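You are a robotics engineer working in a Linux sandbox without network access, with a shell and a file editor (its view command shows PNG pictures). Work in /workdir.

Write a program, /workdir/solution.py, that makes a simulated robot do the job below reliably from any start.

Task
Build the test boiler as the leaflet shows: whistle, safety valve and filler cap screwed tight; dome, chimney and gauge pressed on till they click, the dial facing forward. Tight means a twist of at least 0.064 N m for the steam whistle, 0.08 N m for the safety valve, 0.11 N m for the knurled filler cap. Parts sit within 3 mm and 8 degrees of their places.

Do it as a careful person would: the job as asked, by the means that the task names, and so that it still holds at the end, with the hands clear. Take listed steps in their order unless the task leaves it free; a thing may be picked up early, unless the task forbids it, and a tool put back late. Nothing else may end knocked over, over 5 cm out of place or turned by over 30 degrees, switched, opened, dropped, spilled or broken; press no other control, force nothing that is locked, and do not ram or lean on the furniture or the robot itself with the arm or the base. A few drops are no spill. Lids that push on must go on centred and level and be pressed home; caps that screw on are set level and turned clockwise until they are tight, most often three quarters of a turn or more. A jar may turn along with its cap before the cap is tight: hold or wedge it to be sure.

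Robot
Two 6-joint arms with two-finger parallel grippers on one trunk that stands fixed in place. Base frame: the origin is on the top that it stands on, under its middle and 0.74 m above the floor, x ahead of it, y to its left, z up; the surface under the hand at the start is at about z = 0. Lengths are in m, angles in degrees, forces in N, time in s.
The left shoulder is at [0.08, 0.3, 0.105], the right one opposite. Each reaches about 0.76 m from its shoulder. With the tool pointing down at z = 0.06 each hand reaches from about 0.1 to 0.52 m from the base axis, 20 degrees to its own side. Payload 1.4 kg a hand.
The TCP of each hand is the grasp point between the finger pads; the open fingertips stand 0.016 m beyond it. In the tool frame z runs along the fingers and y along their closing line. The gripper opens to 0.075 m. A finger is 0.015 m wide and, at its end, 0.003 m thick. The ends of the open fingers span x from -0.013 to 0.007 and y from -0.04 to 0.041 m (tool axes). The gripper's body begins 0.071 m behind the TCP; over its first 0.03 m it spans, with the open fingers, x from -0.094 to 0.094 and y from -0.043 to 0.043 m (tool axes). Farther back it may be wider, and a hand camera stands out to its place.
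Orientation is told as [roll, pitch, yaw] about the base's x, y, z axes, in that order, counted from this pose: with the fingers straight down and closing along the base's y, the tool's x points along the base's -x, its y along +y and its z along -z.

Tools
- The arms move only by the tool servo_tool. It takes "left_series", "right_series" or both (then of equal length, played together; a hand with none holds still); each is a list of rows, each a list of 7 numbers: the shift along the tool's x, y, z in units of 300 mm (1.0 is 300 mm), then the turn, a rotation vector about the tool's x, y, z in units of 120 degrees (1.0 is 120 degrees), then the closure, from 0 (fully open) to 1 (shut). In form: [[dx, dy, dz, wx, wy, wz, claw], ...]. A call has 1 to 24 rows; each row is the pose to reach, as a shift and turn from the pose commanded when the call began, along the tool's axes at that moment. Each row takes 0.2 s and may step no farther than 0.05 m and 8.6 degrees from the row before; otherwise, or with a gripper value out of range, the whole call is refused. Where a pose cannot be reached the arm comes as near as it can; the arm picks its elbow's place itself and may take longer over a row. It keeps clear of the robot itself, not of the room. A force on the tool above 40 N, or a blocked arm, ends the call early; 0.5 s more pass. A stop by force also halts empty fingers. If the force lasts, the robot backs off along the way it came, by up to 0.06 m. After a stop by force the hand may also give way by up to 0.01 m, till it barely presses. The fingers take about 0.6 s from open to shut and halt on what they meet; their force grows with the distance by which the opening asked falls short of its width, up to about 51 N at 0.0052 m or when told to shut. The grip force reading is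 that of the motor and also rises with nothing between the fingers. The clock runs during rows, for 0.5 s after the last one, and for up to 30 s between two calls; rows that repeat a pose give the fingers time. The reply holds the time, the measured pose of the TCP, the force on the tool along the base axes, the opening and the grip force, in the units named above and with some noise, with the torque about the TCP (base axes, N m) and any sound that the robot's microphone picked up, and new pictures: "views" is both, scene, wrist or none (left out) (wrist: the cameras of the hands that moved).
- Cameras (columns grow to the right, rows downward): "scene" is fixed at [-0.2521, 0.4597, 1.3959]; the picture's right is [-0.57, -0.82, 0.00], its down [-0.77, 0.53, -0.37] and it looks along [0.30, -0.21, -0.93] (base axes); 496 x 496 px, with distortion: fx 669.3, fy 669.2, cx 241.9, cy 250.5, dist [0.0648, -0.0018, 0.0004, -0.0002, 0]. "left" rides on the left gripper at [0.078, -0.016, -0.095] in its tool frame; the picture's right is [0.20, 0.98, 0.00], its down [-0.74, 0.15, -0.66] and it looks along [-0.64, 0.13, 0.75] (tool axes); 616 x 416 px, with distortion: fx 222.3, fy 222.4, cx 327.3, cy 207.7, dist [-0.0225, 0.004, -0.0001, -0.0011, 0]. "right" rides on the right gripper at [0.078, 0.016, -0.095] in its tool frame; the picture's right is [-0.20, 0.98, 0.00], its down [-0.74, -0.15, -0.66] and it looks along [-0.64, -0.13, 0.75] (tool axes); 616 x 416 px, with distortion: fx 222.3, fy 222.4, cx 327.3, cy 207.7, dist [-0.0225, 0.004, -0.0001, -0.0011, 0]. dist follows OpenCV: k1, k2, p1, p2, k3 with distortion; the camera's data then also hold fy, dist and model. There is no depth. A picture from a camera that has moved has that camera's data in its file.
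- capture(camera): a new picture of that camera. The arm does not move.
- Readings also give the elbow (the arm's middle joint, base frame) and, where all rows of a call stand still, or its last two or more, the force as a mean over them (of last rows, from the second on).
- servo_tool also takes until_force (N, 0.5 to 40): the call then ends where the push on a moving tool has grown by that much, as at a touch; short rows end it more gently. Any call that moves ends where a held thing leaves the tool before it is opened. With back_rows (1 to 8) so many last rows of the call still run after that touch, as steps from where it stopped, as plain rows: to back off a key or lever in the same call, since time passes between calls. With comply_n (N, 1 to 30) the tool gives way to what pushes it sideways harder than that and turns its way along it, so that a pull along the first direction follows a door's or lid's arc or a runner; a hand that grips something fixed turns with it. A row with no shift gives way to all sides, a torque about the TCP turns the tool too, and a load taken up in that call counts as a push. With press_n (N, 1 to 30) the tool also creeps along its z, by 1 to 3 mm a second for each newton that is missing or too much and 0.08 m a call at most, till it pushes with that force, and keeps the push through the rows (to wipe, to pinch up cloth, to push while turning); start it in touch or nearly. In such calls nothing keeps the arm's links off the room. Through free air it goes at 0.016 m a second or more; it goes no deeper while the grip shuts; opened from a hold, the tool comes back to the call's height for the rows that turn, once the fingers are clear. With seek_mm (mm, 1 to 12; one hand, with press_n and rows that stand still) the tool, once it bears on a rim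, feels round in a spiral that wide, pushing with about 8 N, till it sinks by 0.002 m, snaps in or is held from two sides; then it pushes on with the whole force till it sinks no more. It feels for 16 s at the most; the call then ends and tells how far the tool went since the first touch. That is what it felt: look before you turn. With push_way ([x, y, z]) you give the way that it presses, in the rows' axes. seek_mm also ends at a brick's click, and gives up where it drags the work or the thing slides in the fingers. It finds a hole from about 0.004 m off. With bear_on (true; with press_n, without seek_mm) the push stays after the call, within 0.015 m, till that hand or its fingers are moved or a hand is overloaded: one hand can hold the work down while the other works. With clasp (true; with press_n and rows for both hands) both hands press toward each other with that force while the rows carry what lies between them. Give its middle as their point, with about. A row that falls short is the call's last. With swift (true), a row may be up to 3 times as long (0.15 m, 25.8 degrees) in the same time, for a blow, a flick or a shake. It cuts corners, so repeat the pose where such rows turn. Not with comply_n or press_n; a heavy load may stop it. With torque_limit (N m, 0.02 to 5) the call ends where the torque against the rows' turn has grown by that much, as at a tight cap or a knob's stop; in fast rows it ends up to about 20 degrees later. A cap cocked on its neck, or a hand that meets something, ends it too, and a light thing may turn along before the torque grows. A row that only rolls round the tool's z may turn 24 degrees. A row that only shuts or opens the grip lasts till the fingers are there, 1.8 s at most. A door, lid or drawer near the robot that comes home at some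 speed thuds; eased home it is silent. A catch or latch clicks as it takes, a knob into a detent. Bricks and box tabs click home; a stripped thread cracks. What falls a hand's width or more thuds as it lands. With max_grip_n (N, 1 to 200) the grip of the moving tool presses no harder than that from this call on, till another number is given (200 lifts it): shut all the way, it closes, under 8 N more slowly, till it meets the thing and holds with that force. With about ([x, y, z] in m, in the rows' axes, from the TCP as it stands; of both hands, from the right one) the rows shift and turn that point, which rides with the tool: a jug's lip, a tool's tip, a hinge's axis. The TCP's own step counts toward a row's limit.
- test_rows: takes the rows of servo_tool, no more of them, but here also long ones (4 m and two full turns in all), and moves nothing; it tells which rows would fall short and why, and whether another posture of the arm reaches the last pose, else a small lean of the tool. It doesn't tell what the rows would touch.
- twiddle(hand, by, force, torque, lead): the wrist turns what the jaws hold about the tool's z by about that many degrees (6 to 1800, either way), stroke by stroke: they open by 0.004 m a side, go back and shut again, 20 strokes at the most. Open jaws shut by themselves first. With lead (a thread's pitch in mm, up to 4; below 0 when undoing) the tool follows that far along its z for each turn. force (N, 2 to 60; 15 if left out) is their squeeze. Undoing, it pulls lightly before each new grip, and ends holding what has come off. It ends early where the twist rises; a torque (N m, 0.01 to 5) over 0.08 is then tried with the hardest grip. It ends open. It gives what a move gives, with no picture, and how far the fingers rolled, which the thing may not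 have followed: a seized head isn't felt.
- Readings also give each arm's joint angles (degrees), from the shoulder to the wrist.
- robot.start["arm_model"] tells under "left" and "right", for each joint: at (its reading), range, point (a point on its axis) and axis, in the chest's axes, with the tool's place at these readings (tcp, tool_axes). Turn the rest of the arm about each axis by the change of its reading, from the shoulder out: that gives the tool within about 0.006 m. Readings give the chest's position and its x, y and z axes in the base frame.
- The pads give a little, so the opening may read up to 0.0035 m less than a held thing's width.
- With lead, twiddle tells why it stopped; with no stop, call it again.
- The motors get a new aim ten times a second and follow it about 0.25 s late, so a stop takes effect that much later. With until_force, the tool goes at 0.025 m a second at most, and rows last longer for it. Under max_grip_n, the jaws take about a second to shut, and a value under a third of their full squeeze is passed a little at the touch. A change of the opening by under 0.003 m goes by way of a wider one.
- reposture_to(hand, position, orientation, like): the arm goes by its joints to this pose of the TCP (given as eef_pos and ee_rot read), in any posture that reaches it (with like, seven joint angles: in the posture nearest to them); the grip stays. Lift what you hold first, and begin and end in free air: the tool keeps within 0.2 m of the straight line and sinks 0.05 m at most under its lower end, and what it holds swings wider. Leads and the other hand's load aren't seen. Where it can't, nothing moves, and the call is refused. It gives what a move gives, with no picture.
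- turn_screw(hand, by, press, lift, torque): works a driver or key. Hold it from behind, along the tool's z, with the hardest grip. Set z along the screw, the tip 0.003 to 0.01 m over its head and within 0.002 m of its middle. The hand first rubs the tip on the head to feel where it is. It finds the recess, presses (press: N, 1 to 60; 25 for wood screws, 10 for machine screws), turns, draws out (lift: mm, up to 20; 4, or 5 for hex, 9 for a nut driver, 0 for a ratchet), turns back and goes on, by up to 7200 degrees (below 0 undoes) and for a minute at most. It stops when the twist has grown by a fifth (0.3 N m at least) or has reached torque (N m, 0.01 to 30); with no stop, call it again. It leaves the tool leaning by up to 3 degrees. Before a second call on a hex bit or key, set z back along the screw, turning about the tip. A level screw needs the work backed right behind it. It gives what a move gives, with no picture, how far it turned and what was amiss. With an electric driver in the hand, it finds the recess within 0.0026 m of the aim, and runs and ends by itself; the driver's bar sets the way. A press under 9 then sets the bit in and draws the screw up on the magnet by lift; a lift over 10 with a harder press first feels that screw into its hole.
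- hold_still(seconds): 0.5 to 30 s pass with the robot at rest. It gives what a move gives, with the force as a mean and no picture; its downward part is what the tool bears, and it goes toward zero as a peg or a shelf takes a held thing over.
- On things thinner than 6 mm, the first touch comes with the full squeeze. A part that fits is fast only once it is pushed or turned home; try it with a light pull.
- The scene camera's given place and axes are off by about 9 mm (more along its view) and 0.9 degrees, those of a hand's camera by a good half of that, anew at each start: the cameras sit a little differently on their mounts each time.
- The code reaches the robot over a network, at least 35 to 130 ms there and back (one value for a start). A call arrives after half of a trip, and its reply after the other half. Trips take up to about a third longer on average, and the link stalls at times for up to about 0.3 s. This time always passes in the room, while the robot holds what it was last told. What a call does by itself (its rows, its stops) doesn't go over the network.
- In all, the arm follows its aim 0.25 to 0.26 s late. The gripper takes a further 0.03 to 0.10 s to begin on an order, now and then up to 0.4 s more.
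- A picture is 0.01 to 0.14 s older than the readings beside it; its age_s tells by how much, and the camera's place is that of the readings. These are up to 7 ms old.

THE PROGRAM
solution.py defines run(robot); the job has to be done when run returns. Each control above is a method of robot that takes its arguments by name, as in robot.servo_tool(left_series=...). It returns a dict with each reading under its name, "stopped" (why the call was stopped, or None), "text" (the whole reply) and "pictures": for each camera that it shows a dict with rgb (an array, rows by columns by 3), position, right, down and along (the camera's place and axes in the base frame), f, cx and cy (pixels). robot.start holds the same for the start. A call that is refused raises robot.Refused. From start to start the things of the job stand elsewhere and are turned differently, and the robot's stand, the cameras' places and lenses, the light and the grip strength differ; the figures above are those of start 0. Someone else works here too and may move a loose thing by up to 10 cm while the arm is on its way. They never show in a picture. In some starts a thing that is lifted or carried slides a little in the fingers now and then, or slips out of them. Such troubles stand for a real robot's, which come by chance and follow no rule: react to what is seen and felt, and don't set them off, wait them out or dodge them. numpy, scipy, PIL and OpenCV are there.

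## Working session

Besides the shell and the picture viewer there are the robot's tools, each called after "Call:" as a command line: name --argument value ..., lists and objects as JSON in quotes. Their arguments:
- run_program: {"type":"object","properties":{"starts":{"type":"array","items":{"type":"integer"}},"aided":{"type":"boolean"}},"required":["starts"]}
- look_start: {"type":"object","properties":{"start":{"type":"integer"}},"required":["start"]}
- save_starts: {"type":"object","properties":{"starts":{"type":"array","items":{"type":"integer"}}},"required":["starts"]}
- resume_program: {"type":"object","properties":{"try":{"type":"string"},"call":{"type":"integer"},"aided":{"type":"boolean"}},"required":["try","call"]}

Start 0 reads:
time_s: 0.0
left_eef_pos: [0.3067, 0.2924, 0.1171]
left_ee_rot: [-1.1, 0.0, 0.5]
left_wrist_force: [0.5, 0.1, -0.7]
left_moment: [-0.03, -0.01, -0.01]
left_finger_gap: 0.0751
left_grip_force: 0.0
left_joint angles: [0.8, 4.1, 0.0, 102.2, 73.7, 88.9, 1.3]
left_elbow: [0.0985, 0.3011, 0.3664]
right_eef_pos: [0.4006, -0.2928, 0.1226]
right_ee_rot: [1.1, 0.2, -0.5]
right_wrist_force: [0.3, 0.1, 0.5]
right_moment: [0.0, -0.04, -0.02]
right_finger_gap: 0.0751
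right_grip_force: 0.0
right_joint angles: [0.5, 25.5, 0.0, 73.8, 80.8, 88.9, 1.1]
right_elbow: [0.1958, -0.3011, 0.345]
chest position: [0.0002, -0.0, 0.1051]
chest axes: [[1.0, 0.0, 0.0], [0.0, 1.0, 0.0], [0.0, 0.0, 1.0]]
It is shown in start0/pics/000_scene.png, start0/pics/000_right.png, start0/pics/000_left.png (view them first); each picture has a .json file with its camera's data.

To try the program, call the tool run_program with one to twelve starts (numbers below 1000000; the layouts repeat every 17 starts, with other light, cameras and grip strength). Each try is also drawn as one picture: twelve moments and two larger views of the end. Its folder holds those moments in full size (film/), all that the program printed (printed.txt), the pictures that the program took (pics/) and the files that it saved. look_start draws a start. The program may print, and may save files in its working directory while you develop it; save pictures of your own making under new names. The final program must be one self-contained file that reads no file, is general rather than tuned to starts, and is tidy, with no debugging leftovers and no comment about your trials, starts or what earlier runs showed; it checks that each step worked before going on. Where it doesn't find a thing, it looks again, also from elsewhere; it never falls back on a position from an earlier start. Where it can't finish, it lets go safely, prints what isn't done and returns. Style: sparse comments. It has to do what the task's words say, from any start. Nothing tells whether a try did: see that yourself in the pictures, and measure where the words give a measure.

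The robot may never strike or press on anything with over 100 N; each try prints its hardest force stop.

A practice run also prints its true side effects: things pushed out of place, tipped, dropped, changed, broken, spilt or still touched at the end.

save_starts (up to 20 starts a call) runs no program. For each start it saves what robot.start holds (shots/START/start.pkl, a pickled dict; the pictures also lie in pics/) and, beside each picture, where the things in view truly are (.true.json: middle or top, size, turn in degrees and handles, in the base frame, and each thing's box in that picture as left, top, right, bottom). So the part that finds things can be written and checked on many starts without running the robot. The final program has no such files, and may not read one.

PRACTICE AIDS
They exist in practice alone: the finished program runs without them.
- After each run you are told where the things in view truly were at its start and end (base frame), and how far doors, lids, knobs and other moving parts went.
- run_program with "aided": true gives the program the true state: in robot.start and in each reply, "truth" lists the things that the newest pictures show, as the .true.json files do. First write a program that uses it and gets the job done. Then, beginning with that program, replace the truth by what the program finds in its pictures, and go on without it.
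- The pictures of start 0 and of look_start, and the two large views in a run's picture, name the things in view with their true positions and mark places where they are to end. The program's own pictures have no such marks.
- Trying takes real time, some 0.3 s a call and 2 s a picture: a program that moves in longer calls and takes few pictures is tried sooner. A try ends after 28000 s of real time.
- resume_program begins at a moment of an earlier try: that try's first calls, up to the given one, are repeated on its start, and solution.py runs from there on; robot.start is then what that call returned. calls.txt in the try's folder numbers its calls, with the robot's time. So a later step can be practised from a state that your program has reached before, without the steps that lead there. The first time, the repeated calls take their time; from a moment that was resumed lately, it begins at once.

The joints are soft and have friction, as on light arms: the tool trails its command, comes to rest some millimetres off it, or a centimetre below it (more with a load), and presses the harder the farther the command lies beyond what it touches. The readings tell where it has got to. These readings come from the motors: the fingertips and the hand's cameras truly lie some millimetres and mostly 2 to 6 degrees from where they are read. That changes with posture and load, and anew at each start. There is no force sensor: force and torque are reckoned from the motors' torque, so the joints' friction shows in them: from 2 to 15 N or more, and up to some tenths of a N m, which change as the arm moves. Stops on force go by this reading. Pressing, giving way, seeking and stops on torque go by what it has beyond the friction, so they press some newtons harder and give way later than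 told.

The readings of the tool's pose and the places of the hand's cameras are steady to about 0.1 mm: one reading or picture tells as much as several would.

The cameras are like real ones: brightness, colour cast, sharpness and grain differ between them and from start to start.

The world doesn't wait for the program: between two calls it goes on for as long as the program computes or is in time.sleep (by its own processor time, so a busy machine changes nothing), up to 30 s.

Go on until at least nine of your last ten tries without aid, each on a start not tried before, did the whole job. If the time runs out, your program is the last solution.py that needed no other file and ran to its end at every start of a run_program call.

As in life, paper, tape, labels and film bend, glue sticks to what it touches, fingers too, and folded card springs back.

```bash
cd /workdir; ls -laR . | head -50; cat start0/pics/*.json; nproc; free -g; python3 -V; python3 -c "import cv2, scipy, numpy; print(cv2.__version__, scipy.__version__, numpy.__version__)"; pip list 2>/dev/null
```

```text
.:
total 16
drwxr-xr-x  4 agent agent 4096 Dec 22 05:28 .
drwxr-xr-x 22 root  root  4096 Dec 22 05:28 ..
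drwxr-xr-x  2 agent agent 4096 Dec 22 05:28 pics
drwxr-xr-x  3 agent agent 4096 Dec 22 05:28 start0

./pics:
total 8
drwxr-xr-x 2 agent agent 4096 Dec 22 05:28 .
drwxr-xr-x 4 agent agent 4096 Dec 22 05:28 ..

./start0:
total 12
drwxr-xr-x 3 agent agent 4096 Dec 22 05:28 .
drwxr-xr-x 4 agent agent 4096 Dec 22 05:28 ..
drwxr-xr-x 2 agent agent 4096 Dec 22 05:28 pics

./start0/pics:
total 944
drwxr-xr-x 2 agent agent   4096 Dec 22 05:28 .
drwxr-xr-x 3 agent agent   4096 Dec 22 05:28 ..
-rw-r--r-- 1 agent agent    277 Jan  1  1970 000_left.json
-rw-r--r-- 1 agent agent 324671 Jan  1  1970 000_left.png
-rw-r--r-- 1 agent agent    278 Jan  1  1970 000_right.json
-rw-r--r-- 1 agent agent 261292 Jan  1  1970 000_right.png
-rw-r--r-- 1 agent agent    279 Jan  1  1970 000_scene.json
-rw-r--r-- 1 agent agent 355516 Jan  1  1970 000_scene.png
{"position": [0.2291, 0.2769, 0.2118], "right": [-0.2115, 0.9772, -0.0185], "down": [0.7373, 0.172, 0.6533], "along": [0.6415, 0.1245, -0.7569], "f": 222.3, "cx": 327.3, "cy": 207.7, "fy": 222.4, "dist": [-0.0225, 0.004, -0.0001, -0.0011, 0], "model": "radial", "age_s": 0.103}{"position": [0.3236, -0.2781, 0.2183], "right": [0.2118, 0.9772, 0.0177], "down": [0.7389, -0.1719, 0.6516], "along": [0.6397, -0.125, -0.7584], "f": 222.3, "cx": 327.3, "cy": 207.7, "fy": 222.4, "dist": [-0.0225, 0.004, -0.0001, -0.0011, 0], "model": "radial", "age_s": 0.107}{"position": [-0.2521, 0.4597, 1.3959], "right": [-0.5667, -0.8239, 0.0], "down": [-0.7663, 0.5271, -0.3673], "along": [0.3027, -0.2082, -0.9301], "f": 669.3, "cx": 241.9, "cy": 250.5, "fy": 669.2, "dist": [0.0648, -0.0018, 0.0004, -0.0002, 0], "model": "radial", "age_s": 0.102}2
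               total        used        free      shared  buff/cache   available
Mem:               3           0           3           0           0           3
Swap:              0           0           0
Python 3.13.15
4.12.0 1.16.1 2.3.5
```

View /workdir/start0/pics/000_scene.png

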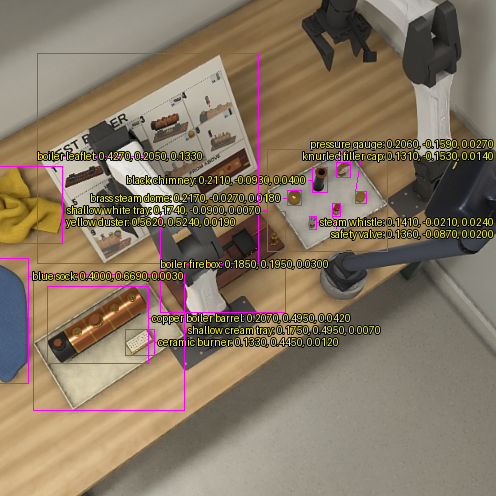

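View /workdir/start0/pics/000_right.png

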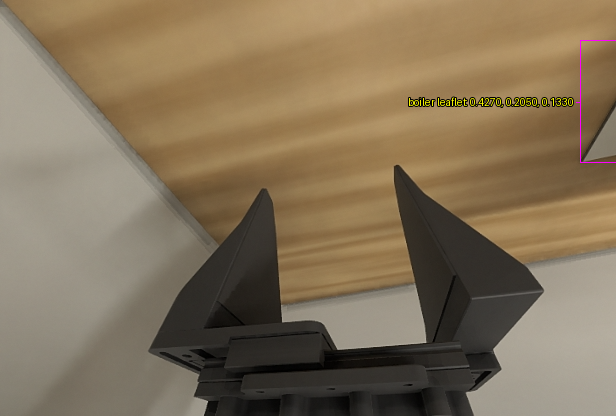

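View /workdir/start0/pics/000_left.png

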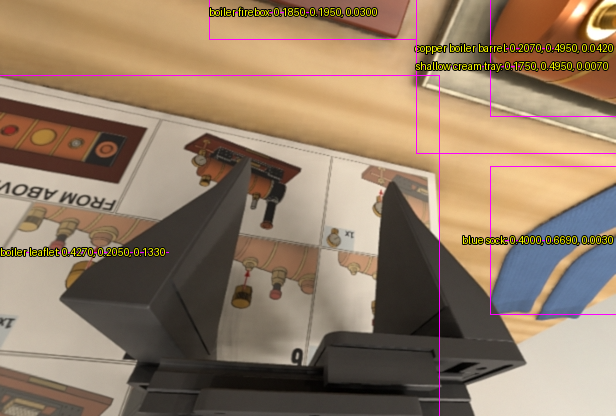

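Call:
save_starts --starts '[0,1,2,3,4,5,6,7,8,9,10,11,12,13,14,15,16]'

```text
shots/0: start.pkl, pics/000_scene.true.json, pics/000_right.true.json, pics/000_left.true.json
shots/1: start.pkl, pics/000_scene.true.json, pics/000_right.true.json, pics/000_left.true.json
shots/2: start.pkl, pics/000_scene.true.json, pics/000_right.true.json, pics/000_left.true.json
shots/3: start.pkl, pics/000_scene.true.json, pics/000_right.true.json, pics/000_left.true.json
shots/4: start.pkl, pics/000_scene.true.json, pics/000_right.true.json, pics/000_left.true.json
shots/5: start.pkl, pics/000_scene.true.json, pics/000_right.true.json, pics/000_left.true.json
shots/6: start.pkl, pics/000_scene.true.json, pics/000_right.true.json, pics/000_left.true.json
shots/7: start.pkl, pics/000_scene.true.json, pics/000_right.true.json, pics/000_left.true.json
shots/8: start.pkl, pics/000_scene.true.json, pics/000_right.true.json, pics/000_left.true.json
shots/9: start.pkl, pics/000_scene.true.json, pics/000_right.true.json, pics/000_left.true.json
shots/10: start.pkl, pics/000_scene.true.json, pics/000_right.true.json, pics/000_left.true.json
shots/11: start.pkl, pics/000_scene.true.json, pics/000_right.true.json, pics/000_left.true.json
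shots/12: start.pkl, pics/000_scene.true.json, pics/000_right.true.json, pics/000_left.true.json
shots/13: start.pkl, pics/000_scene.true.json, pics/000_right.true.json, pics/000_left.true.json
shots/14: start.pkl, pics/000_scene.true.json, pics/000_right.true.json, pics/000_left.true.json
shots/15: start.pkl, pics/000_scene.true.json, pics/000_right.true.json, pics/000_left.true.json
shots/16: start.pkl, pics/000_scene.true.json, pics/000_right.true.json, pics/000_left.true.json
```

```bash
cd /workdir; ls -R shots/0; cat shots/0/pics/000_scene.true.json; echo; python3 -c "
import pickle
d=pickle.load(open('shots/0/start.pkl','rb'))
for k,v in d.items():
    if k=='pictures':
        for c,p in v.items(): print(c,{a:(b if a!='rgb' else b.shape) for a,b in p.items()})
    else: print(k,':',v)
"
```

```text
shots/0:
pics
start.pkl

shots/0/pics:
000_left.json
000_left.png
000_left.true.json
000_right.json
000_right.png
000_right.true.json
000_scene.json
000_scene.png
000_scene.true.json
{"time_s": 0.0, "things": [{"name": "ceramic burner", "centre": [0.133, 0.445, 0.012], "size": [0.054, 0.03, 0.016], "yaw": -90.0, "tilt": 0, "foot_top_z": [0.004, 0.02], "box": [125, 329, 154, 355]}, {"name": "copper boiler barrel", "centre": [0.207, 0.495, 0.042], "size": [0.21, 0.057, 0.076], "yaw": -90.0, "tilt": 0, "foot_top_z": [0.004, 0.08], "box": [47, 286, 148, 363]}, {"name": "steam whistle", "centre": [0.141, -0.021, 0.024], "size": [0.014, 0.016, 0.039], "yaw": -95.0, "tilt": 0, "foot_top_z": [0.004, 0.043], "box": [309, 216, 316, 229]}, {"name": "safety valve", "centre": [0.136, -0.087, 0.02], "size": [0.016, 0.018, 0.032], "yaw": -95.0, "tilt": 0, "foot_top_z": [0.004, 0.036], "box": [332, 203, 340, 216]}, {"name": "knurled filler cap", "centre": [0.131, -0.153, 0.014], "size":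 [0.022, 0.022, 0.019], "yaw": -95.0, "tilt": 0, "foot_top_z": [0.004, 0.023], "box": [355, 191, 366, 203]}, {"name": "brass steam dome", "centre": [0.217, -0.027, 0.018], "size": [0.03, 0.03, 0.028], "yaw": -95.0, "tilt": 0, "foot_top_z": [0.004, 0.032], "box": [287, 190, 301, 205]}, {"name": "black chimney", "centre": [0.211, -0.093, 0.04], "size": [0.028, 0.028, 0.072], "yaw": -95.0, "tilt": 0, "foot_top_z": [0.004, 0.076], "box": [312, 167, 327, 192]}, {"name": "pressure gauge", "centre": [0.206, -0.159, 0.027], "size": [0.032, 0.018, 0.045], "yaw": -95.0, "tilt": 0, "foot_top_z": [0.004, 0.049], "box": [336, 162, 350, 177]}, {"name": "boiler leaflet", "centre": [0.427, 0.205, 0.133], "size": [0.42, 0.193, 0.265], "yaw": -90.0, "tilt": 0, "foot_top_z": [0.0, 0.265], "box": [37, 53, 258, 263]}, {"name": "boiler firebox", "centre": [0.185, 0.195, 0.03], "size": [0.27, 0.104, 0.06], "yaw": -90.0, "tilt": 0, "foot_top_z": [0.0, 0.06], "box": [160, 211, 285, 312]}, {"name": "shallow cream tray", "centre": [0.175, 0.495, 0.007], "size": [0.27, 0.17, 0.013], "yaw": -90.0, "tilt": 0, "foot_top_z": [0.0, 0.013], "box": [33, 274, 184, 410]}, {"name": "shallow white tray", "centre": [0.174, -0.09, 0.007], "size": [0.22, 0.17, 0.013], "yaw": -95.0, "tilt": 0, "foot_top_z": [0.0, 0.013], "box": [267, 149, 387, 251]}, {"name": "yellow duster", "centre": [0.562, 0.524, 0.019], "corners": [[0.485, 0.549, 0.007], [0.496, 0.428, 0.013], [0.647, 0.46, 0.019], [0.603, 0.625, 0.015]], "top_z": 0.056, "own_corners": [[0.654, 0.587, 0.015], [0.647, 0.48, 0.003], [0.454, 0.465, 0.005], [0.603, 0.625, 0.015]], "lies_open": 0.3, "box": [-14, 166, 62, 243]}, {"name": "blue sock", "centre": [0.4, 0.669, 0.003], "corners": [[0.223, 0.717, 0.006], [0.233, 0.66, 0.005], [0.594, 0.684, 0.003], [0.557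, 0.75, 0.006]], "top_z": 0.01, "own_corners": [[0.219, 0.713, 0.006], [0.394, 0.585, 0.002], [0.594, 0.684, 0.003], [0.557, 0.75, 0.006]], "lies_open": 1.0, "neck": [0.372, 0.681, 0.002], "box": [-15, 258, 28, 383]}]}
stopped : None
text : time_s: 0.0
left_eef_pos: [0.3067, 0.2924, 0.1171]
left_ee_rot: [-1.1, 0.0, 0.5]
left_wrist_force: [0.5, 0.1, -0.7]
left_moment: [-0.03, -0.01, -0.01]
left_finger_gap: 0.0751
left_grip_force: 0.0
left_joint angles: [0.8, 4.1, 0.0, 102.2, 73.7, 88.9, 1.3]
left_elbow: [0.0985, 0.3011, 0.3664]
right_eef_pos: [0.4006, -0.2928, 0.1226]
right_ee_rot: [1.1, 0.2, -0.5]
right_wrist_force: [0.3, 0.1, 0.5]
right_moment: [0.0, -0.04, -0.02]
right_finger_gap: 0.0751
right_grip_force: 0.0
right_joint angles: [0.5, 25.5, 0.0, 73.8, 80.8, 88.9, 1.1]
right_elbow: [0.1958, -0.3011, 0.345]
chest position: [0.0002, -0.0, 0.1051]
chest axes: [[1.0, 0.0, 0.0], [0.0, 1.0, 0.0], [0.0, 0.0, 1.0]]
time_s : 0.0
left_eef_pos : [0.3067, 0.2924, 0.1171]
left_ee_rot : [-1.1, 0.0, 0.5]
left_wrist_force : [0.5, 0.1, -0.7]
left_moment : [-0.03, -0.01, -0.01]
left_finger_gap : 0.0751
left_grip_force : 0.0
left_joint angles : [0.8, 4.1, 0.0, 102.2, 73.7, 88.9, 1.3]
left_elbow : [0.0985, 0.3011, 0.3664]
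right_eef_pos : [0.4006, -0.2928, 0.1226]
right_ee_rot : [1.1, 0.2, -0.5]
right_wrist_force : [0.3, 0.1, 0.5]
right_moment : [0.0, -0.04, -0.02]
right_finger_gap : 0.0751
right_grip_force : 0.0
right_joint angles : [0.5, 25.5, 0.0, 73.8, 80.8, 88.9, 1.1]
right_elbow : [0.1958, -0.3011, 0.345]
chest position : [0.0002, -0.0, 0.1051]
chest axes : [[1.0, 0.0, 0.0], [0.0, 1.0, 0.0], [0.0, 0.0, 1.0]]
scene {'position': array([-0.2521,  0.4597,  1.3959]), 'right': array([-0.5667, -0.8239,  0.    ]), 'down': array([-0.7663,  0.5271, -0.3673]), 'along': array([ 0.3027, -0.2082, -0.9301]), 'f': 669.3, 'cx': 241.9, 'cy': 250.5, 'fy': 669.2, 'dist': array([ 0.0648, -0.0018,  0.0004, -0.0002,  0.    ]), 'model': 'radial', 'age_s': 0.102, 'rgb': (496, 496, 3)}
right {'position': array([ 0.3236, -0.2781,  0.2183]), 'right': array([0.2118, 0.9772, 0.0177]), 'down': array([ 0.7389, -0.1719,  0.6516]), 'along': array([ 0.6397, -0.125 , -0.7584]), 'f': 222.3, 'cx': 327.3, 'cy': 207.7, 'fy': 222.4, 'dist': array([-0.0225,  0.004 , -0.0001, -0.0011,  0.    ]), 'model': 'radial', 'age_s': 0.107, 'rgb': (416, 616, 3)}
left {'position': array([0.2291, 0.2769, 0.2118]), 'right': array([-0.2115,  0.9772, -0.0185]), 'down': array([0.7373, 0.172 , 0.6533]), 'along': array([ 0.6415,  0.1245, -0.7569]), 'f': 222.3, 'cx': 327.3, 'cy': 207.7, 'fy': 222.4, 'dist': array([-0.0225,  0.004 , -0.0001, -0.0011,  0.    ]), 'model': 'radial', 'age_s': 0.103, 'rgb': (416, 616, 3)}
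arm_model : {'left': {'at': [0.8, 4.09, 0.0, 102.19, 73.72, 88.9, 1.28], 'range': [[-148.0, 173.0], [-88.0, 118.0], [0.0, 0.0], [2.0, 175.0], [-88.0, 88.0], [2.0, 178.0], [-118.0, 118.0]], 'point': [[0.06, 0.3, -0.0409], [0.08, 0.2997, 0.0], [0.08, 0.2997, 0.0], [0.0988, 0.2994, 0.2634], [0.3508, 0.2959, 0.2523], [0.3903, 0.2954, 0.1783], [0.3508, 0.2953, 0.143]], 'axis': [[0.0, 0.0, -1.0], [0.0139, 0.9999, 0.0], [0.0, 0.0, 0.0], [0.0139, 0.9999, 0.0], [0.0139, 0.9999, 0.0], [0.9999, -0.0139, 0.0001], [0.0001, 0.0192, 0.9998]], 'slides': [False, False, False, False, False, False, False], 'tcp': [0.3068, 0.2924, 0.0121], 'tool_axes': [[-1.0, -0.0084, 0.0003], [-0.0084, 0.9998, -0.0192], [-0.0001, -0.0192, -0.9998]]}, 'right': {'at': [0.54, 25.54, 0.0, 73.82, 80.77, 88.94, 1.09], 'range': [[-148.0, 173.0], [-88.0, 118.0], [0.0, 0.0], [2.0, 175.0], [-88.0, 88.0], [2.0, 178.0], [-118.0, 118.0]], 'point': [[0.06, -0.3, -0.0409], [0.08, -0.2998, 0.0], [0.08, -0.2998, 0.0], [0.1938, -0.2987, 0.2382], [0.4453, -0.2963, 0.2576], [0.4846, -0.296, 0.1835], [0.445, -0.2957, 0.1483]], 'axis': [[0.0, 0.0, 1.0], [-0.0095, 1.0, 0.0], [0.0, 0.0, 0.0], [-0.0095, 1.0, 0.0], [-0.0095, 1.0, 0.0], [-1.0, -0.0095, 0.0023], [-0.0025, 0.0185, -0.9998]], 'slides': [False, False, False, False, False, False, False], 'tcp': [0.4007, -0.2929, 0.0175], 'tool_axes': [[-1.0, 0.0095, 0.0027], [0.0095, 0.9998, 0.0185], [-0.0025, 0.0185, -0.9998]]}}
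```

```bash
cd /workdir; mkdir -p v; python3 -c "
import cv2, numpy as np
ims=[cv2.imread(f'shots/{i}/pics/000_scene.png') for i in range(17)]
cv2.imwrite('v/a.png',np.vstack([np.hstack(ims[r*3:r*3+3]) for r in range(3)]))
ims.append(ims[0]*0)
cv2.imwrite('v/b.png',np.vstack([np.hstack(ims[9+r*3:9+r*3+3]) for r in range(3)]))
"
```

```text
(no output)
```

View /workdir/v/a.png

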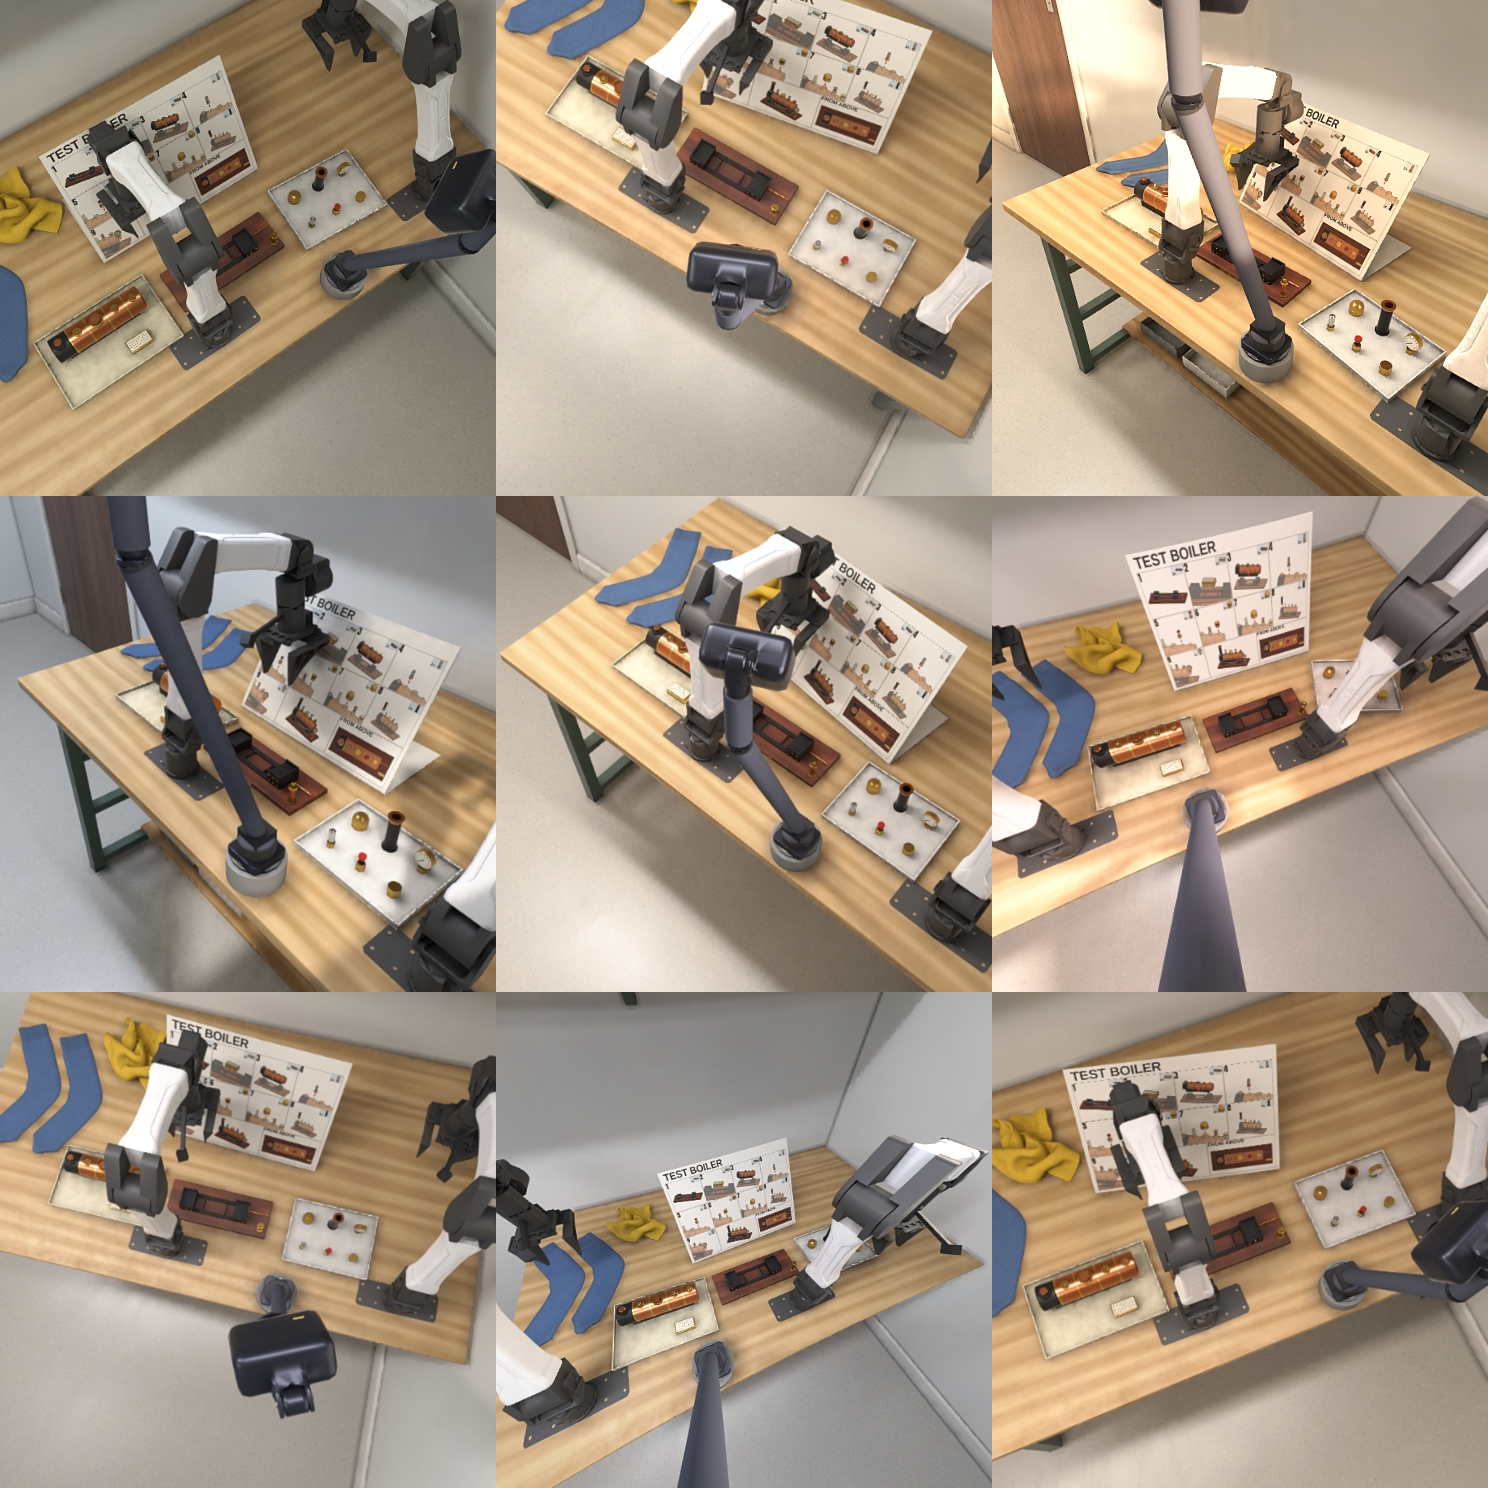

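View /workdir/v/b.png

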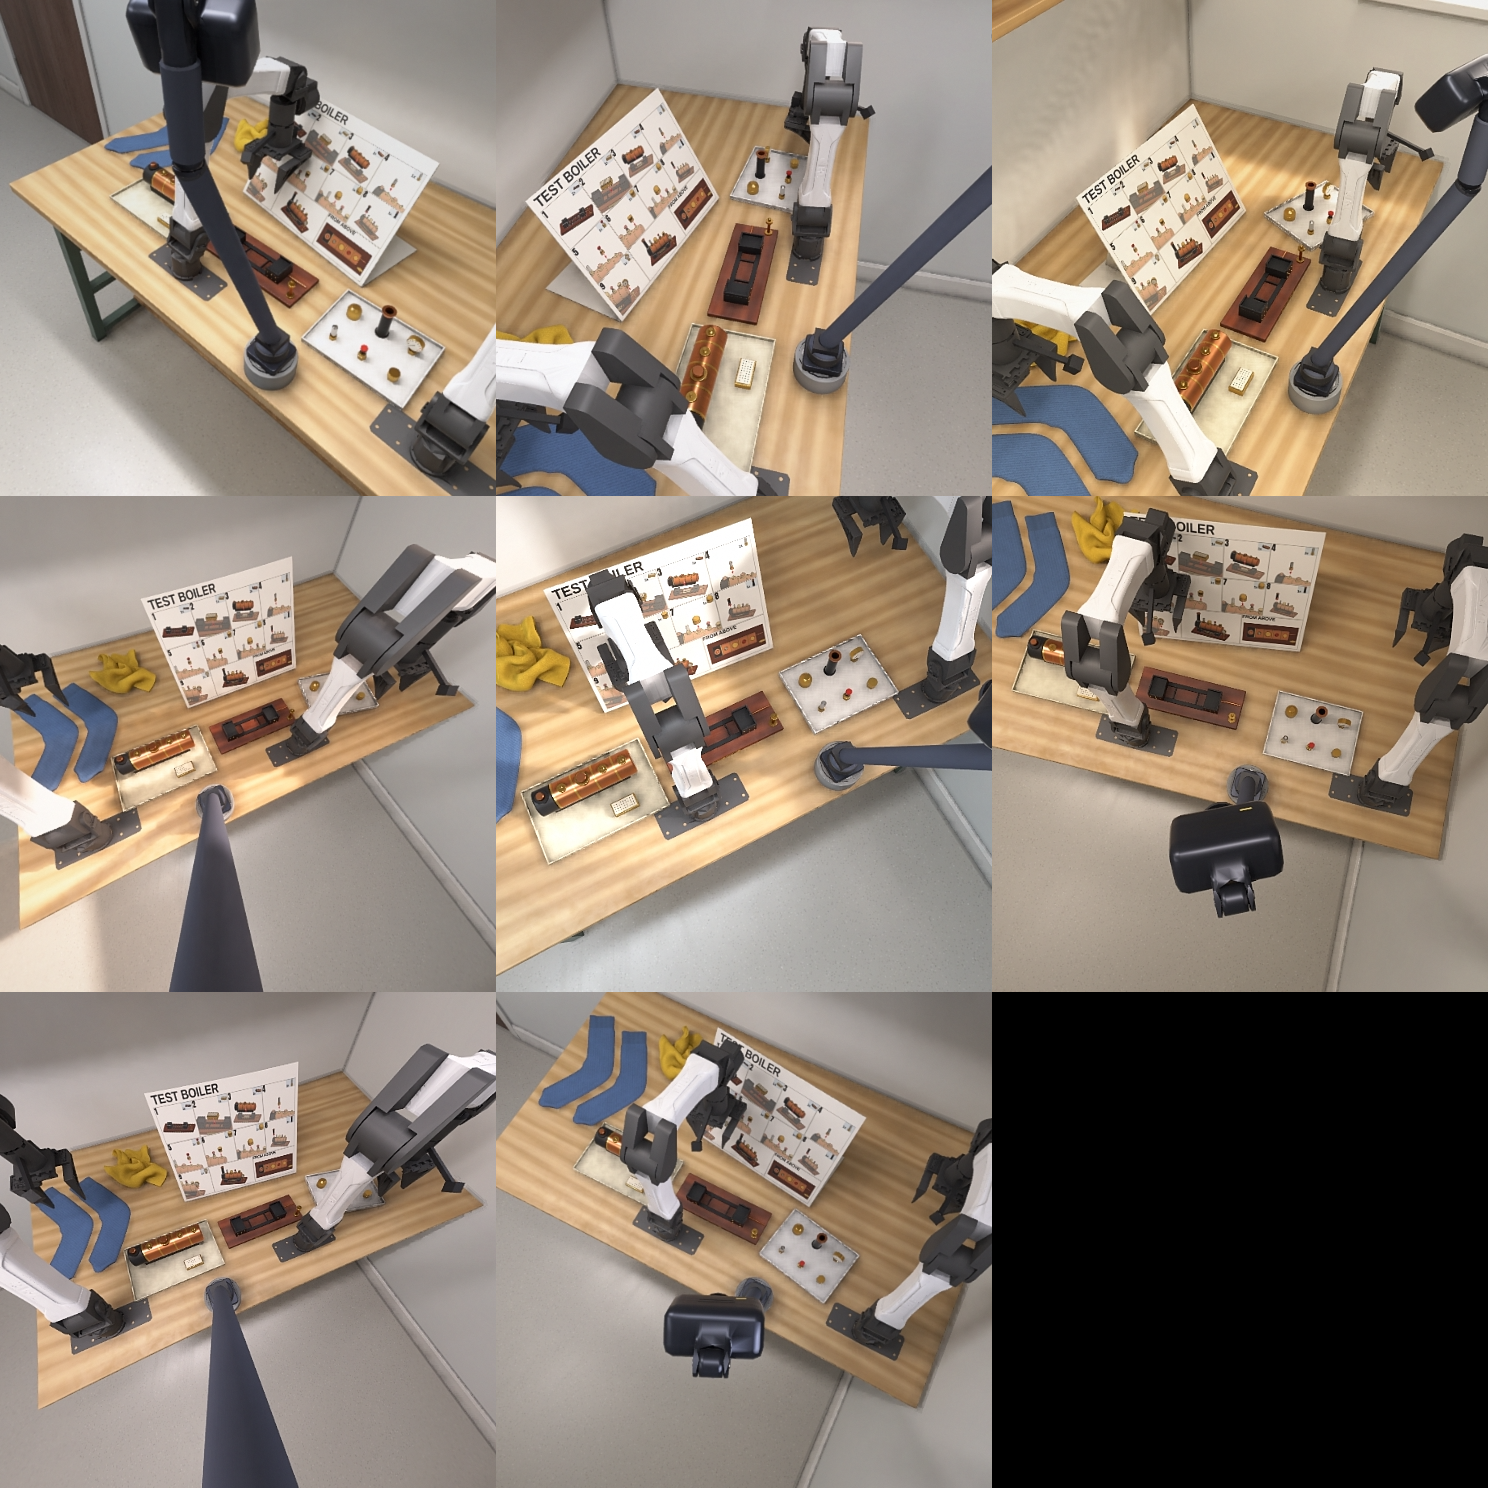

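```bash
cd /workdir; python3 -c "
import json,pickle
for i in range(17):
    T={}
    for c in ['scene','left','right']:
        for t in json.load(open(f'shots/{i}/pics/000_{c}.true.json'))['things']: T[t['name']]=t
    d=pickle.load(open(f'shots/{i}/start.pkl','rb'))
    print('==',i,'L',d['left_eef_pos'],d['left_ee_rot'],'R',d['right_eef_pos'],d['right_ee_rot'],'cam',d['scene']['position'],d['scene']['f'])
    s=''
    for n in ['boiler firebox','boiler leaflet','shallow cream tray','copper boiler barrel','ceramic burner','shallow white tray','steam whistle','safety valve','knurled filler cap','brass steam dome','black chimney','pressure gauge']:
        if n in T: s+='%s %.3f %.3f %d|'%(n.split()[-1][:5],*T[n]['centre'][:2],T[n]['yaw'])
    print(s)
"
```

```text
Traceback (most recent call last):
  File "<string>", line 8, in <module>
    print('==',i,'L',d['left_eef_pos'],d['left_ee_rot'],'R',d['right_eef_pos'],d['right_ee_rot'],'cam',d['scene']['position'],d['scene']['f'])
                                                                                                       ~^^^^^^^^^
KeyError: 'scene'
```

```bash
cd /workdir; python3 -c "
import json,pickle
for i in range(17):
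    T={}
    for c in ['scene','left','right']:
        for t in json.load(open(f'shots/{i}/pics/000_{c}.true.json'))['things']: T[t['name']]=t
    d=pickle.load(open(f'shots/{i}/start.pkl','rb'))
    print('==',i,'L',d['left_eef_pos'],d['left_ee_rot'],'R',d['right_eef_pos'],d['right_ee_rot'],'cam',d['pictures']['scene']['position'],d['pictures']['scene']['f'])
    s=''
    for n in ['boiler firebox','boiler leaflet','shallow cream tray','copper boiler barrel','ceramic burner','shallow white tray','steam whistle','safety valve','knurled filler cap','brass steam dome','black chimney','pressure gauge']:
        if n in T: s+='%s %.3f %.3f %d|'%(n.split()[-1][:5],*T[n]['centre'][:2],T[n]['yaw'])
    print(s)
"
```

```text
== 0 L [0.3067, 0.2924, 0.1171] [-1.1, 0.0, 0.5] R [0.4006, -0.2928, 0.1226] [1.1, 0.2, -0.5] cam [-0.2521  0.4597  1.3959] 669.3
fireb 0.185 0.195 -90|leafl 0.427 0.205 -90|tray 0.175 0.495 -90|barre 0.207 0.495 -90|burne 0.133 0.445 -90|tray 0.174 -0.090 -95|whist 0.141 -0.021 -95|valve 0.136 -0.087 -95|cap 0.131 -0.153 -95|dome 0.217 -0.027 -95|chimn 0.211 -0.093 -95|gauge 0.206 -0.159 -95|
== 1 L [0.3066, 0.2928, 0.1437] [-1.0, 0.3, 0.3] R [0.4004, -0.2919, 0.1224] [1.3, 0.1, -0.7] cam [-0.2648 -0.0615  1.4083] 669.3
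fireb 0.185 0.195 -90|leafl 0.452 0.172 -80|tray 0.175 0.495 -90|barre 0.207 0.495 -90|burne 0.133 0.445 -90|tray 0.175 -0.105 -90|whist 0.137 -0.039 -90|valve 0.137 -0.105 -90|cap 0.137 -0.171 -90|dome 0.213 -0.039 -90|chimn 0.213 -0.105 -90|gauge 0.213 -0.171 -90|
== 2 L [0.3063, 0.2934, 0.1173] [-1.0, 0.0, 0.6] R [0.3992, -0.2933, 0.1239] [1.1, 0.3, -0.4] cam [-0.4723 -0.3422  0.7335] 491.9
fireb 0.185 0.195 -90|leafl 0.438 0.175 -98|tray 0.175 0.495 -90|barre 0.207 0.495 -90|burne 0.133 0.445 -90|tray 0.173 -0.118 -100|whist 0.147 -0.046 -100|valve 0.136 -0.111 -100|cap 0.125 -0.176 -100|dome 0.222 -0.060 -100|chimn 0.211 -0.125 -100|gauge 0.199 -0.190 -100|
== 3 L [0.3092, 0.2929, 0.1416] [-1.2, -0.4, 0.6] R [0.3994, -0.2922, 0.1226] [1.1, 0.4, -0.5] cam [-0.396  -0.4411  0.7077] 546.8
fireb 0.185 0.195 -90|leafl 0.405 0.199 -88|tray 0.175 0.495 -90|barre 0.207 0.495 -90|burne 0.133 0.445 -90|tray 0.175 -0.105 -90|whist 0.137 -0.039 -90|valve 0.137 -0.105 -90|cap 0.137 -0.171 -90|dome 0.213 -0.039 -90|chimn 0.213 -0.105 -90|gauge 0.213 -0.171 -90|
== 4 L [0.3071, 0.2938, 0.1317] [-1.0, -0.1, 0.4] R [0.3998, -0.293, 0.1236] [1.0, 0.1, -0.6] cam [-0.5067 -0.3166  1.2185] 669.3
fireb 0.185 0.195 -90|leafl 0.414 0.161 -99|tray 0.175 0.495 -90|barre 0.207 0.495 -90|burne 0.133 0.445 -90|tray 0.175 -0.105 -90|whist 0.137 -0.039 -90|valve 0.137 -0.105 -90|cap 0.137 -0.171 -90|dome 0.213 -0.039 -90|chimn 0.213 -0.105 -90|gauge 0.213 -0.171 -90|
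== 5 L [0.3991, 0.2924, 0.1181] [-1.0, 0.0, 0.3] R [0.0673, -0.5702, 0.1157] [1.1, 0.4, -1.4] cam [-0.1036 -0.0232  0.6076] 250.4
fireb 0.185 -0.205 -90|tray 0.179 0.092 -92|barre 0.211 0.090 -92|burne 0.135 0.043 -92|tray 0.178 -0.504 -112|whist 0.167 -0.429 -112|valve 0.142 -0.490 -112|cap 0.118 -0.551 -112|dome 0.238 -0.457 -112|chimn 0.213 -0.518 -112|gauge 0.188 -0.580 -112|
== 6 L [0.3084, 0.2925, 0.1426] [-1.2, -0.2, 0.6] R [0.4, -0.2929, 0.1233] [1.1, 0.2, -0.3] cam [-0.1112  0.0645  1.1051] 437.4
fireb 0.185 0.195 -90|leafl 0.452 0.176 -93|tray 0.175 0.495 -90|barre 0.207 0.495 -90|burne 0.133 0.445 -90|tray 0.175 -0.105 -90|whist 0.137 -0.039 -90|valve 0.137 -0.105 -90|cap 0.137 -0.171 -90|dome 0.213 -0.039 -90|chimn 0.213 -0.105 -90|gauge 0.213 -0.171 -90|
== 7 L [0.4004, 0.292, 0.1245] [-1.2, -0.3, 0.5] R [0.0676, -0.5703, 0.1198] [1.0, 0.3, -1.3] cam [-0.086  -0.0298  0.6245] 206.1
fireb 0.185 -0.205 -90|tray 0.166 0.091 -94|barre 0.197 0.089 -94|burne 0.120 0.044 -94|tray 0.175 -0.505 -90|whist 0.137 -0.439 -90|valve 0.137 -0.505 -90|cap 0.137 -0.571 -90|dome 0.213 -0.439 -90|chimn 0.213 -0.505 -90|gauge 0.213 -0.571 -90|
== 8 L [0.3087, 0.2923, 0.1304] [-1.2, -0.3, 0.3] R [0.4, -0.293, 0.122] [1.0, 0.4, -0.6] cam [-0.261   0.3565  1.4105] 669.3
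fireb 0.185 0.195 -90|leafl 0.450 0.193 -104|tray 0.175 0.495 -90|barre 0.207 0.495 -90|burne 0.133 0.445 -90|tray 0.175 -0.112 -91|whist 0.138 -0.046 -91|valve 0.137 -0.112 -91|cap 0.136 -0.178 -91|dome 0.214 -0.046 -91|chimn 0.213 -0.112 -91|gauge 0.212 -0.178 -91|
== 9 L [0.3076, 0.2921, 0.1203] [-1.3, -0.6, 0.3] R [0.3991, -0.292, 0.1227] [1.3, 0.5, -0.4] cam [-0.4077 -0.3005  0.8221] 489.1
fireb 0.185 0.195 -90|leafl 0.413 0.177 -99|tray 0.175 0.495 -90|barre 0.207 0.495 -90|burne 0.133 0.445 -90|tray 0.175 -0.114 -88|whist 0.135 -0.049 -88|valve 0.137 -0.115 -88|cap 0.139 -0.181 -88|dome 0.211 -0.047 -88|chimn 0.213 -0.113 -88|gauge 0.215 -0.179 -88|
== 10 L [0.4, 0.2927, 0.1136] [-1.0, -0.1, 0.5] R [0.0675, -0.5698, 0.1159] [1.1, 0.2, -1.5] cam [0.0636 0.516  0.8668] 514.6
fireb 0.185 -0.205 -90|tray 0.175 0.095 -90|barre 0.207 0.095 -90|burne 0.133 0.045 -90|tray 0.176 -0.531 -96|whist 0.145 -0.462 -96|valve 0.139 -0.527 -96|cap 0.132 -0.593 -96|dome 0.221 -0.469 -96|chimn 0.214 -0.535 -96|gauge 0.208 -0.601 -96|
== 11 L [0.4, 0.2934, 0.1254] [-1.0, -0.3, 0.4] R [0.0681, -0.5691, 0.1178] [1.4, 0.1, -1.3] cam [-0.1804  0.7636  1.0711] 669.3
fireb 0.185 -0.205 -90|tray 0.175 0.095 -90|barre 0.207 0.095 -90|burne 0.133 0.045 -90|tray 0.177 -0.510 -115|whist 0.170 -0.434 -115|valve 0.142 -0.493 -115|cap 0.114 -0.553 -115|dome 0.239 -0.466 -115|chimn 0.211 -0.526 -115|gauge 0.183 -0.586 -115|
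== 12 L [0.3994, 0.2927, 0.1248] [-1.2, -0.1, 0.7] R [0.0678, -0.5701, 0.1178] [1.2, 0.3, -1.1] cam [-0.102  -0.0273  0.6098] 210.3
fireb 0.185 -0.205 -90|tray 0.175 0.095 -90|barre 0.207 0.095 -90|burne 0.133 0.045 -90|tray 0.176 -0.520 -102|whist 0.153 -0.448 -102|cap 0.125 -0.577 -102|dome 0.227 -0.464 -102|chimn 0.213 -0.528 -102|gauge 0.200 -0.593 -102|
== 13 L [0.3072, 0.2927, 0.122] [-1.1, -0.2, 0.3] R [0.4005, -0.2925, 0.1234] [1.2, 0.0, -0.6] cam [-0.1587  0.3391  1.0758] 509.9
fireb 0.185 0.195 -90|leafl 0.433 0.188 -93|tray 0.175 0.495 -90|barre 0.207 0.495 -90|burne 0.133 0.445 -90|tray 0.175 -0.105 -90|whist 0.137 -0.039 -90|valve 0.137 -0.105 -90|cap 0.137 -0.171 -90|dome 0.213 -0.039 -90|chimn 0.213 -0.105 -90|gauge 0.213 -0.171 -90|
== 14 L [0.307, 0.2928, 0.1255] [-1.0, -0.6, 0.1] R [0.3995, -0.2921, 0.1221] [1.2, 0.4, -0.3] cam [-0.1078  0.0265  1.1006] 435.8
fireb 0.185 0.195 -90|leafl 0.441 0.172 -82|tray 0.175 0.495 -90|barre 0.207 0.495 -90|burne 0.133 0.445 -90|tray 0.173 -0.129 -91|whist 0.136 -0.063 -91|valve 0.135 -0.129 -91|cap 0.135 -0.195 -91|dome 0.212 -0.063 -91|chimn 0.211 -0.129 -91|gauge 0.210 -0.195 -91|
== 15 L [0.4001, 0.2923, 0.1242] [-1.2, -0.2, 0.5] R [0.0675, -0.5689, 0.12] [1.3, 0.4, -1.3] cam [-0.1006 -0.0259  0.6104] 205.8
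fireb 0.185 -0.205 -90|tray 0.175 0.095 -90|barre 0.207 0.095 -90|burne 0.133 0.045 -90|tray 0.177 -0.521 -102|whist 0.153 -0.448 -102|valve 0.140 -0.513 -102|cap 0.126 -0.578 -102|dome 0.228 -0.464 -102|chimn 0.214 -0.528 -102|gauge 0.201 -0.593 -102|
== 16 L [0.3078, 0.2925, 0.1255] [-1.3, -0.2, 0.4] R [0.4004, -0.2918, 0.1233] [1.2, 0.1, -0.5] cam [-0.1486 -0.0135  1.084 ] 396.3
fireb 0.185 0.195 -90|leafl 0.429 0.171 -98|tray 0.175 0.495 -90|barre 0.207 0.495 -90|burne 0.133 0.445 -90|tray 0.177 -0.082 -101|whist 0.152 -0.010 -101|valve 0.140 -0.075 -101|cap 0.127 -0.139 -101|dome 0.227 -0.025 -101|chimn 0.214 -0.089 -101|gauge 0.202 -0.154 -101|
```

Call:
look_start --start 5

```text
time_s: 0.0
left_eef_pos: [0.3991, 0.2924, 0.1181]
left_ee_rot: [-1.0, 0.0, 0.3]
left_wrist_force: [-0.4, 0.1, -0.4]
left_moment: [0.0, -0.02, -0.02]
left_finger_gap: 0.0749
left_grip_force: 0.0
left_joint angles: [0.7, 24.9, 0.0, 75.6, 79.4, 89.0, 0.9]
left_elbow: [0.1897, 0.3003, 0.3456]
right_eef_pos: [0.0673, -0.5702, 0.1157]
right_ee_rot: [1.1, 0.4, -1.4]
right_wrist_force: [0.3, -0.6, -0.5]
right_moment: [-0.01, -0.04, -0.01]
right_finger_gap: 0.0749
right_grip_force: 0.1
right_joint angles: [-79.2, 1.9, 0.0, 104.8, 74.4, 90.1, -77.8]
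right_elbow: [0.0685, -0.3265, 0.3676]
chest position: [-0.0, -0.0, 0.1051]
chest axes: [[1.0, 0.0, 0.0], [0.0, 1.0, 0.0], [0.0, 0.0, 1.0]]
head pan, tilt: [-22.4, 68.5]
pictures: runs/002_start5/pics/000_scene.png, runs/002_start5/pics/000_right.png, runs/002_start5/pics/000_left.png
```

Call:
save_starts --starts '[17,18,19,20,21,22,23,24,25,26,27,28,29,30,31,32,33]'

```text
shots/17: start.pkl, pics/000_scene.true.json, pics/000_right.true.json, pics/000_left.true.json
shots/18: start.pkl, pics/000_scene.true.json, pics/000_right.true.json, pics/000_left.true.json
shots/19: start.pkl, pics/000_scene.true.json, pics/000_right.true.json, pics/000_left.true.json
shots/20: start.pkl, pics/000_scene.true.json, pics/000_right.true.json, pics/000_left.true.json
shots/21: start.pkl, pics/000_scene.true.json, pics/000_right.true.json, pics/000_left.true.json
shots/22: start.pkl, pics/000_scene.true.json, pics/000_right.true.json, pics/000_left.true.json
shots/23: start.pkl, pics/000_scene.true.json, pics/000_right.true.json, pics/000_left.true.json
shots/24: start.pkl, pics/000_scene.true.json, pics/000_right.true.json, pics/000_left.true.json
shots/25: start.pkl, pics/000_scene.true.json, pics/000_right.true.json, pics/000_left.true.json
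shots/26: start.pkl, pics/000_scene.true.json, pics/000_right.true.json, pics/000_left.true.json
shots/27: start.pkl, pics/000_scene.true.json, pics/000_right.true.json, pics/000_left.true.json
shots/28: start.pkl, pics/000_scene.true.json, pics/000_right.true.json, pics/000_left.true.json
shots/29: start.pkl, pics/000_scene.true.json, pics/000_right.true.json, pics/000_left.true.json
shots/30: start.pkl, pics/000_scene.true.json, pics/000_right.true.json, pics/000_left.true.json
shots/31: start.pkl, pics/000_scene.true.json, pics/000_right.true.json, pics/000_left.true.json
start 32: the simulator could not run this start; take another
shots/33: start.pkl, pics/000_scene.true.json, pics/000_right.true.json, pics/000_left.true.json
```

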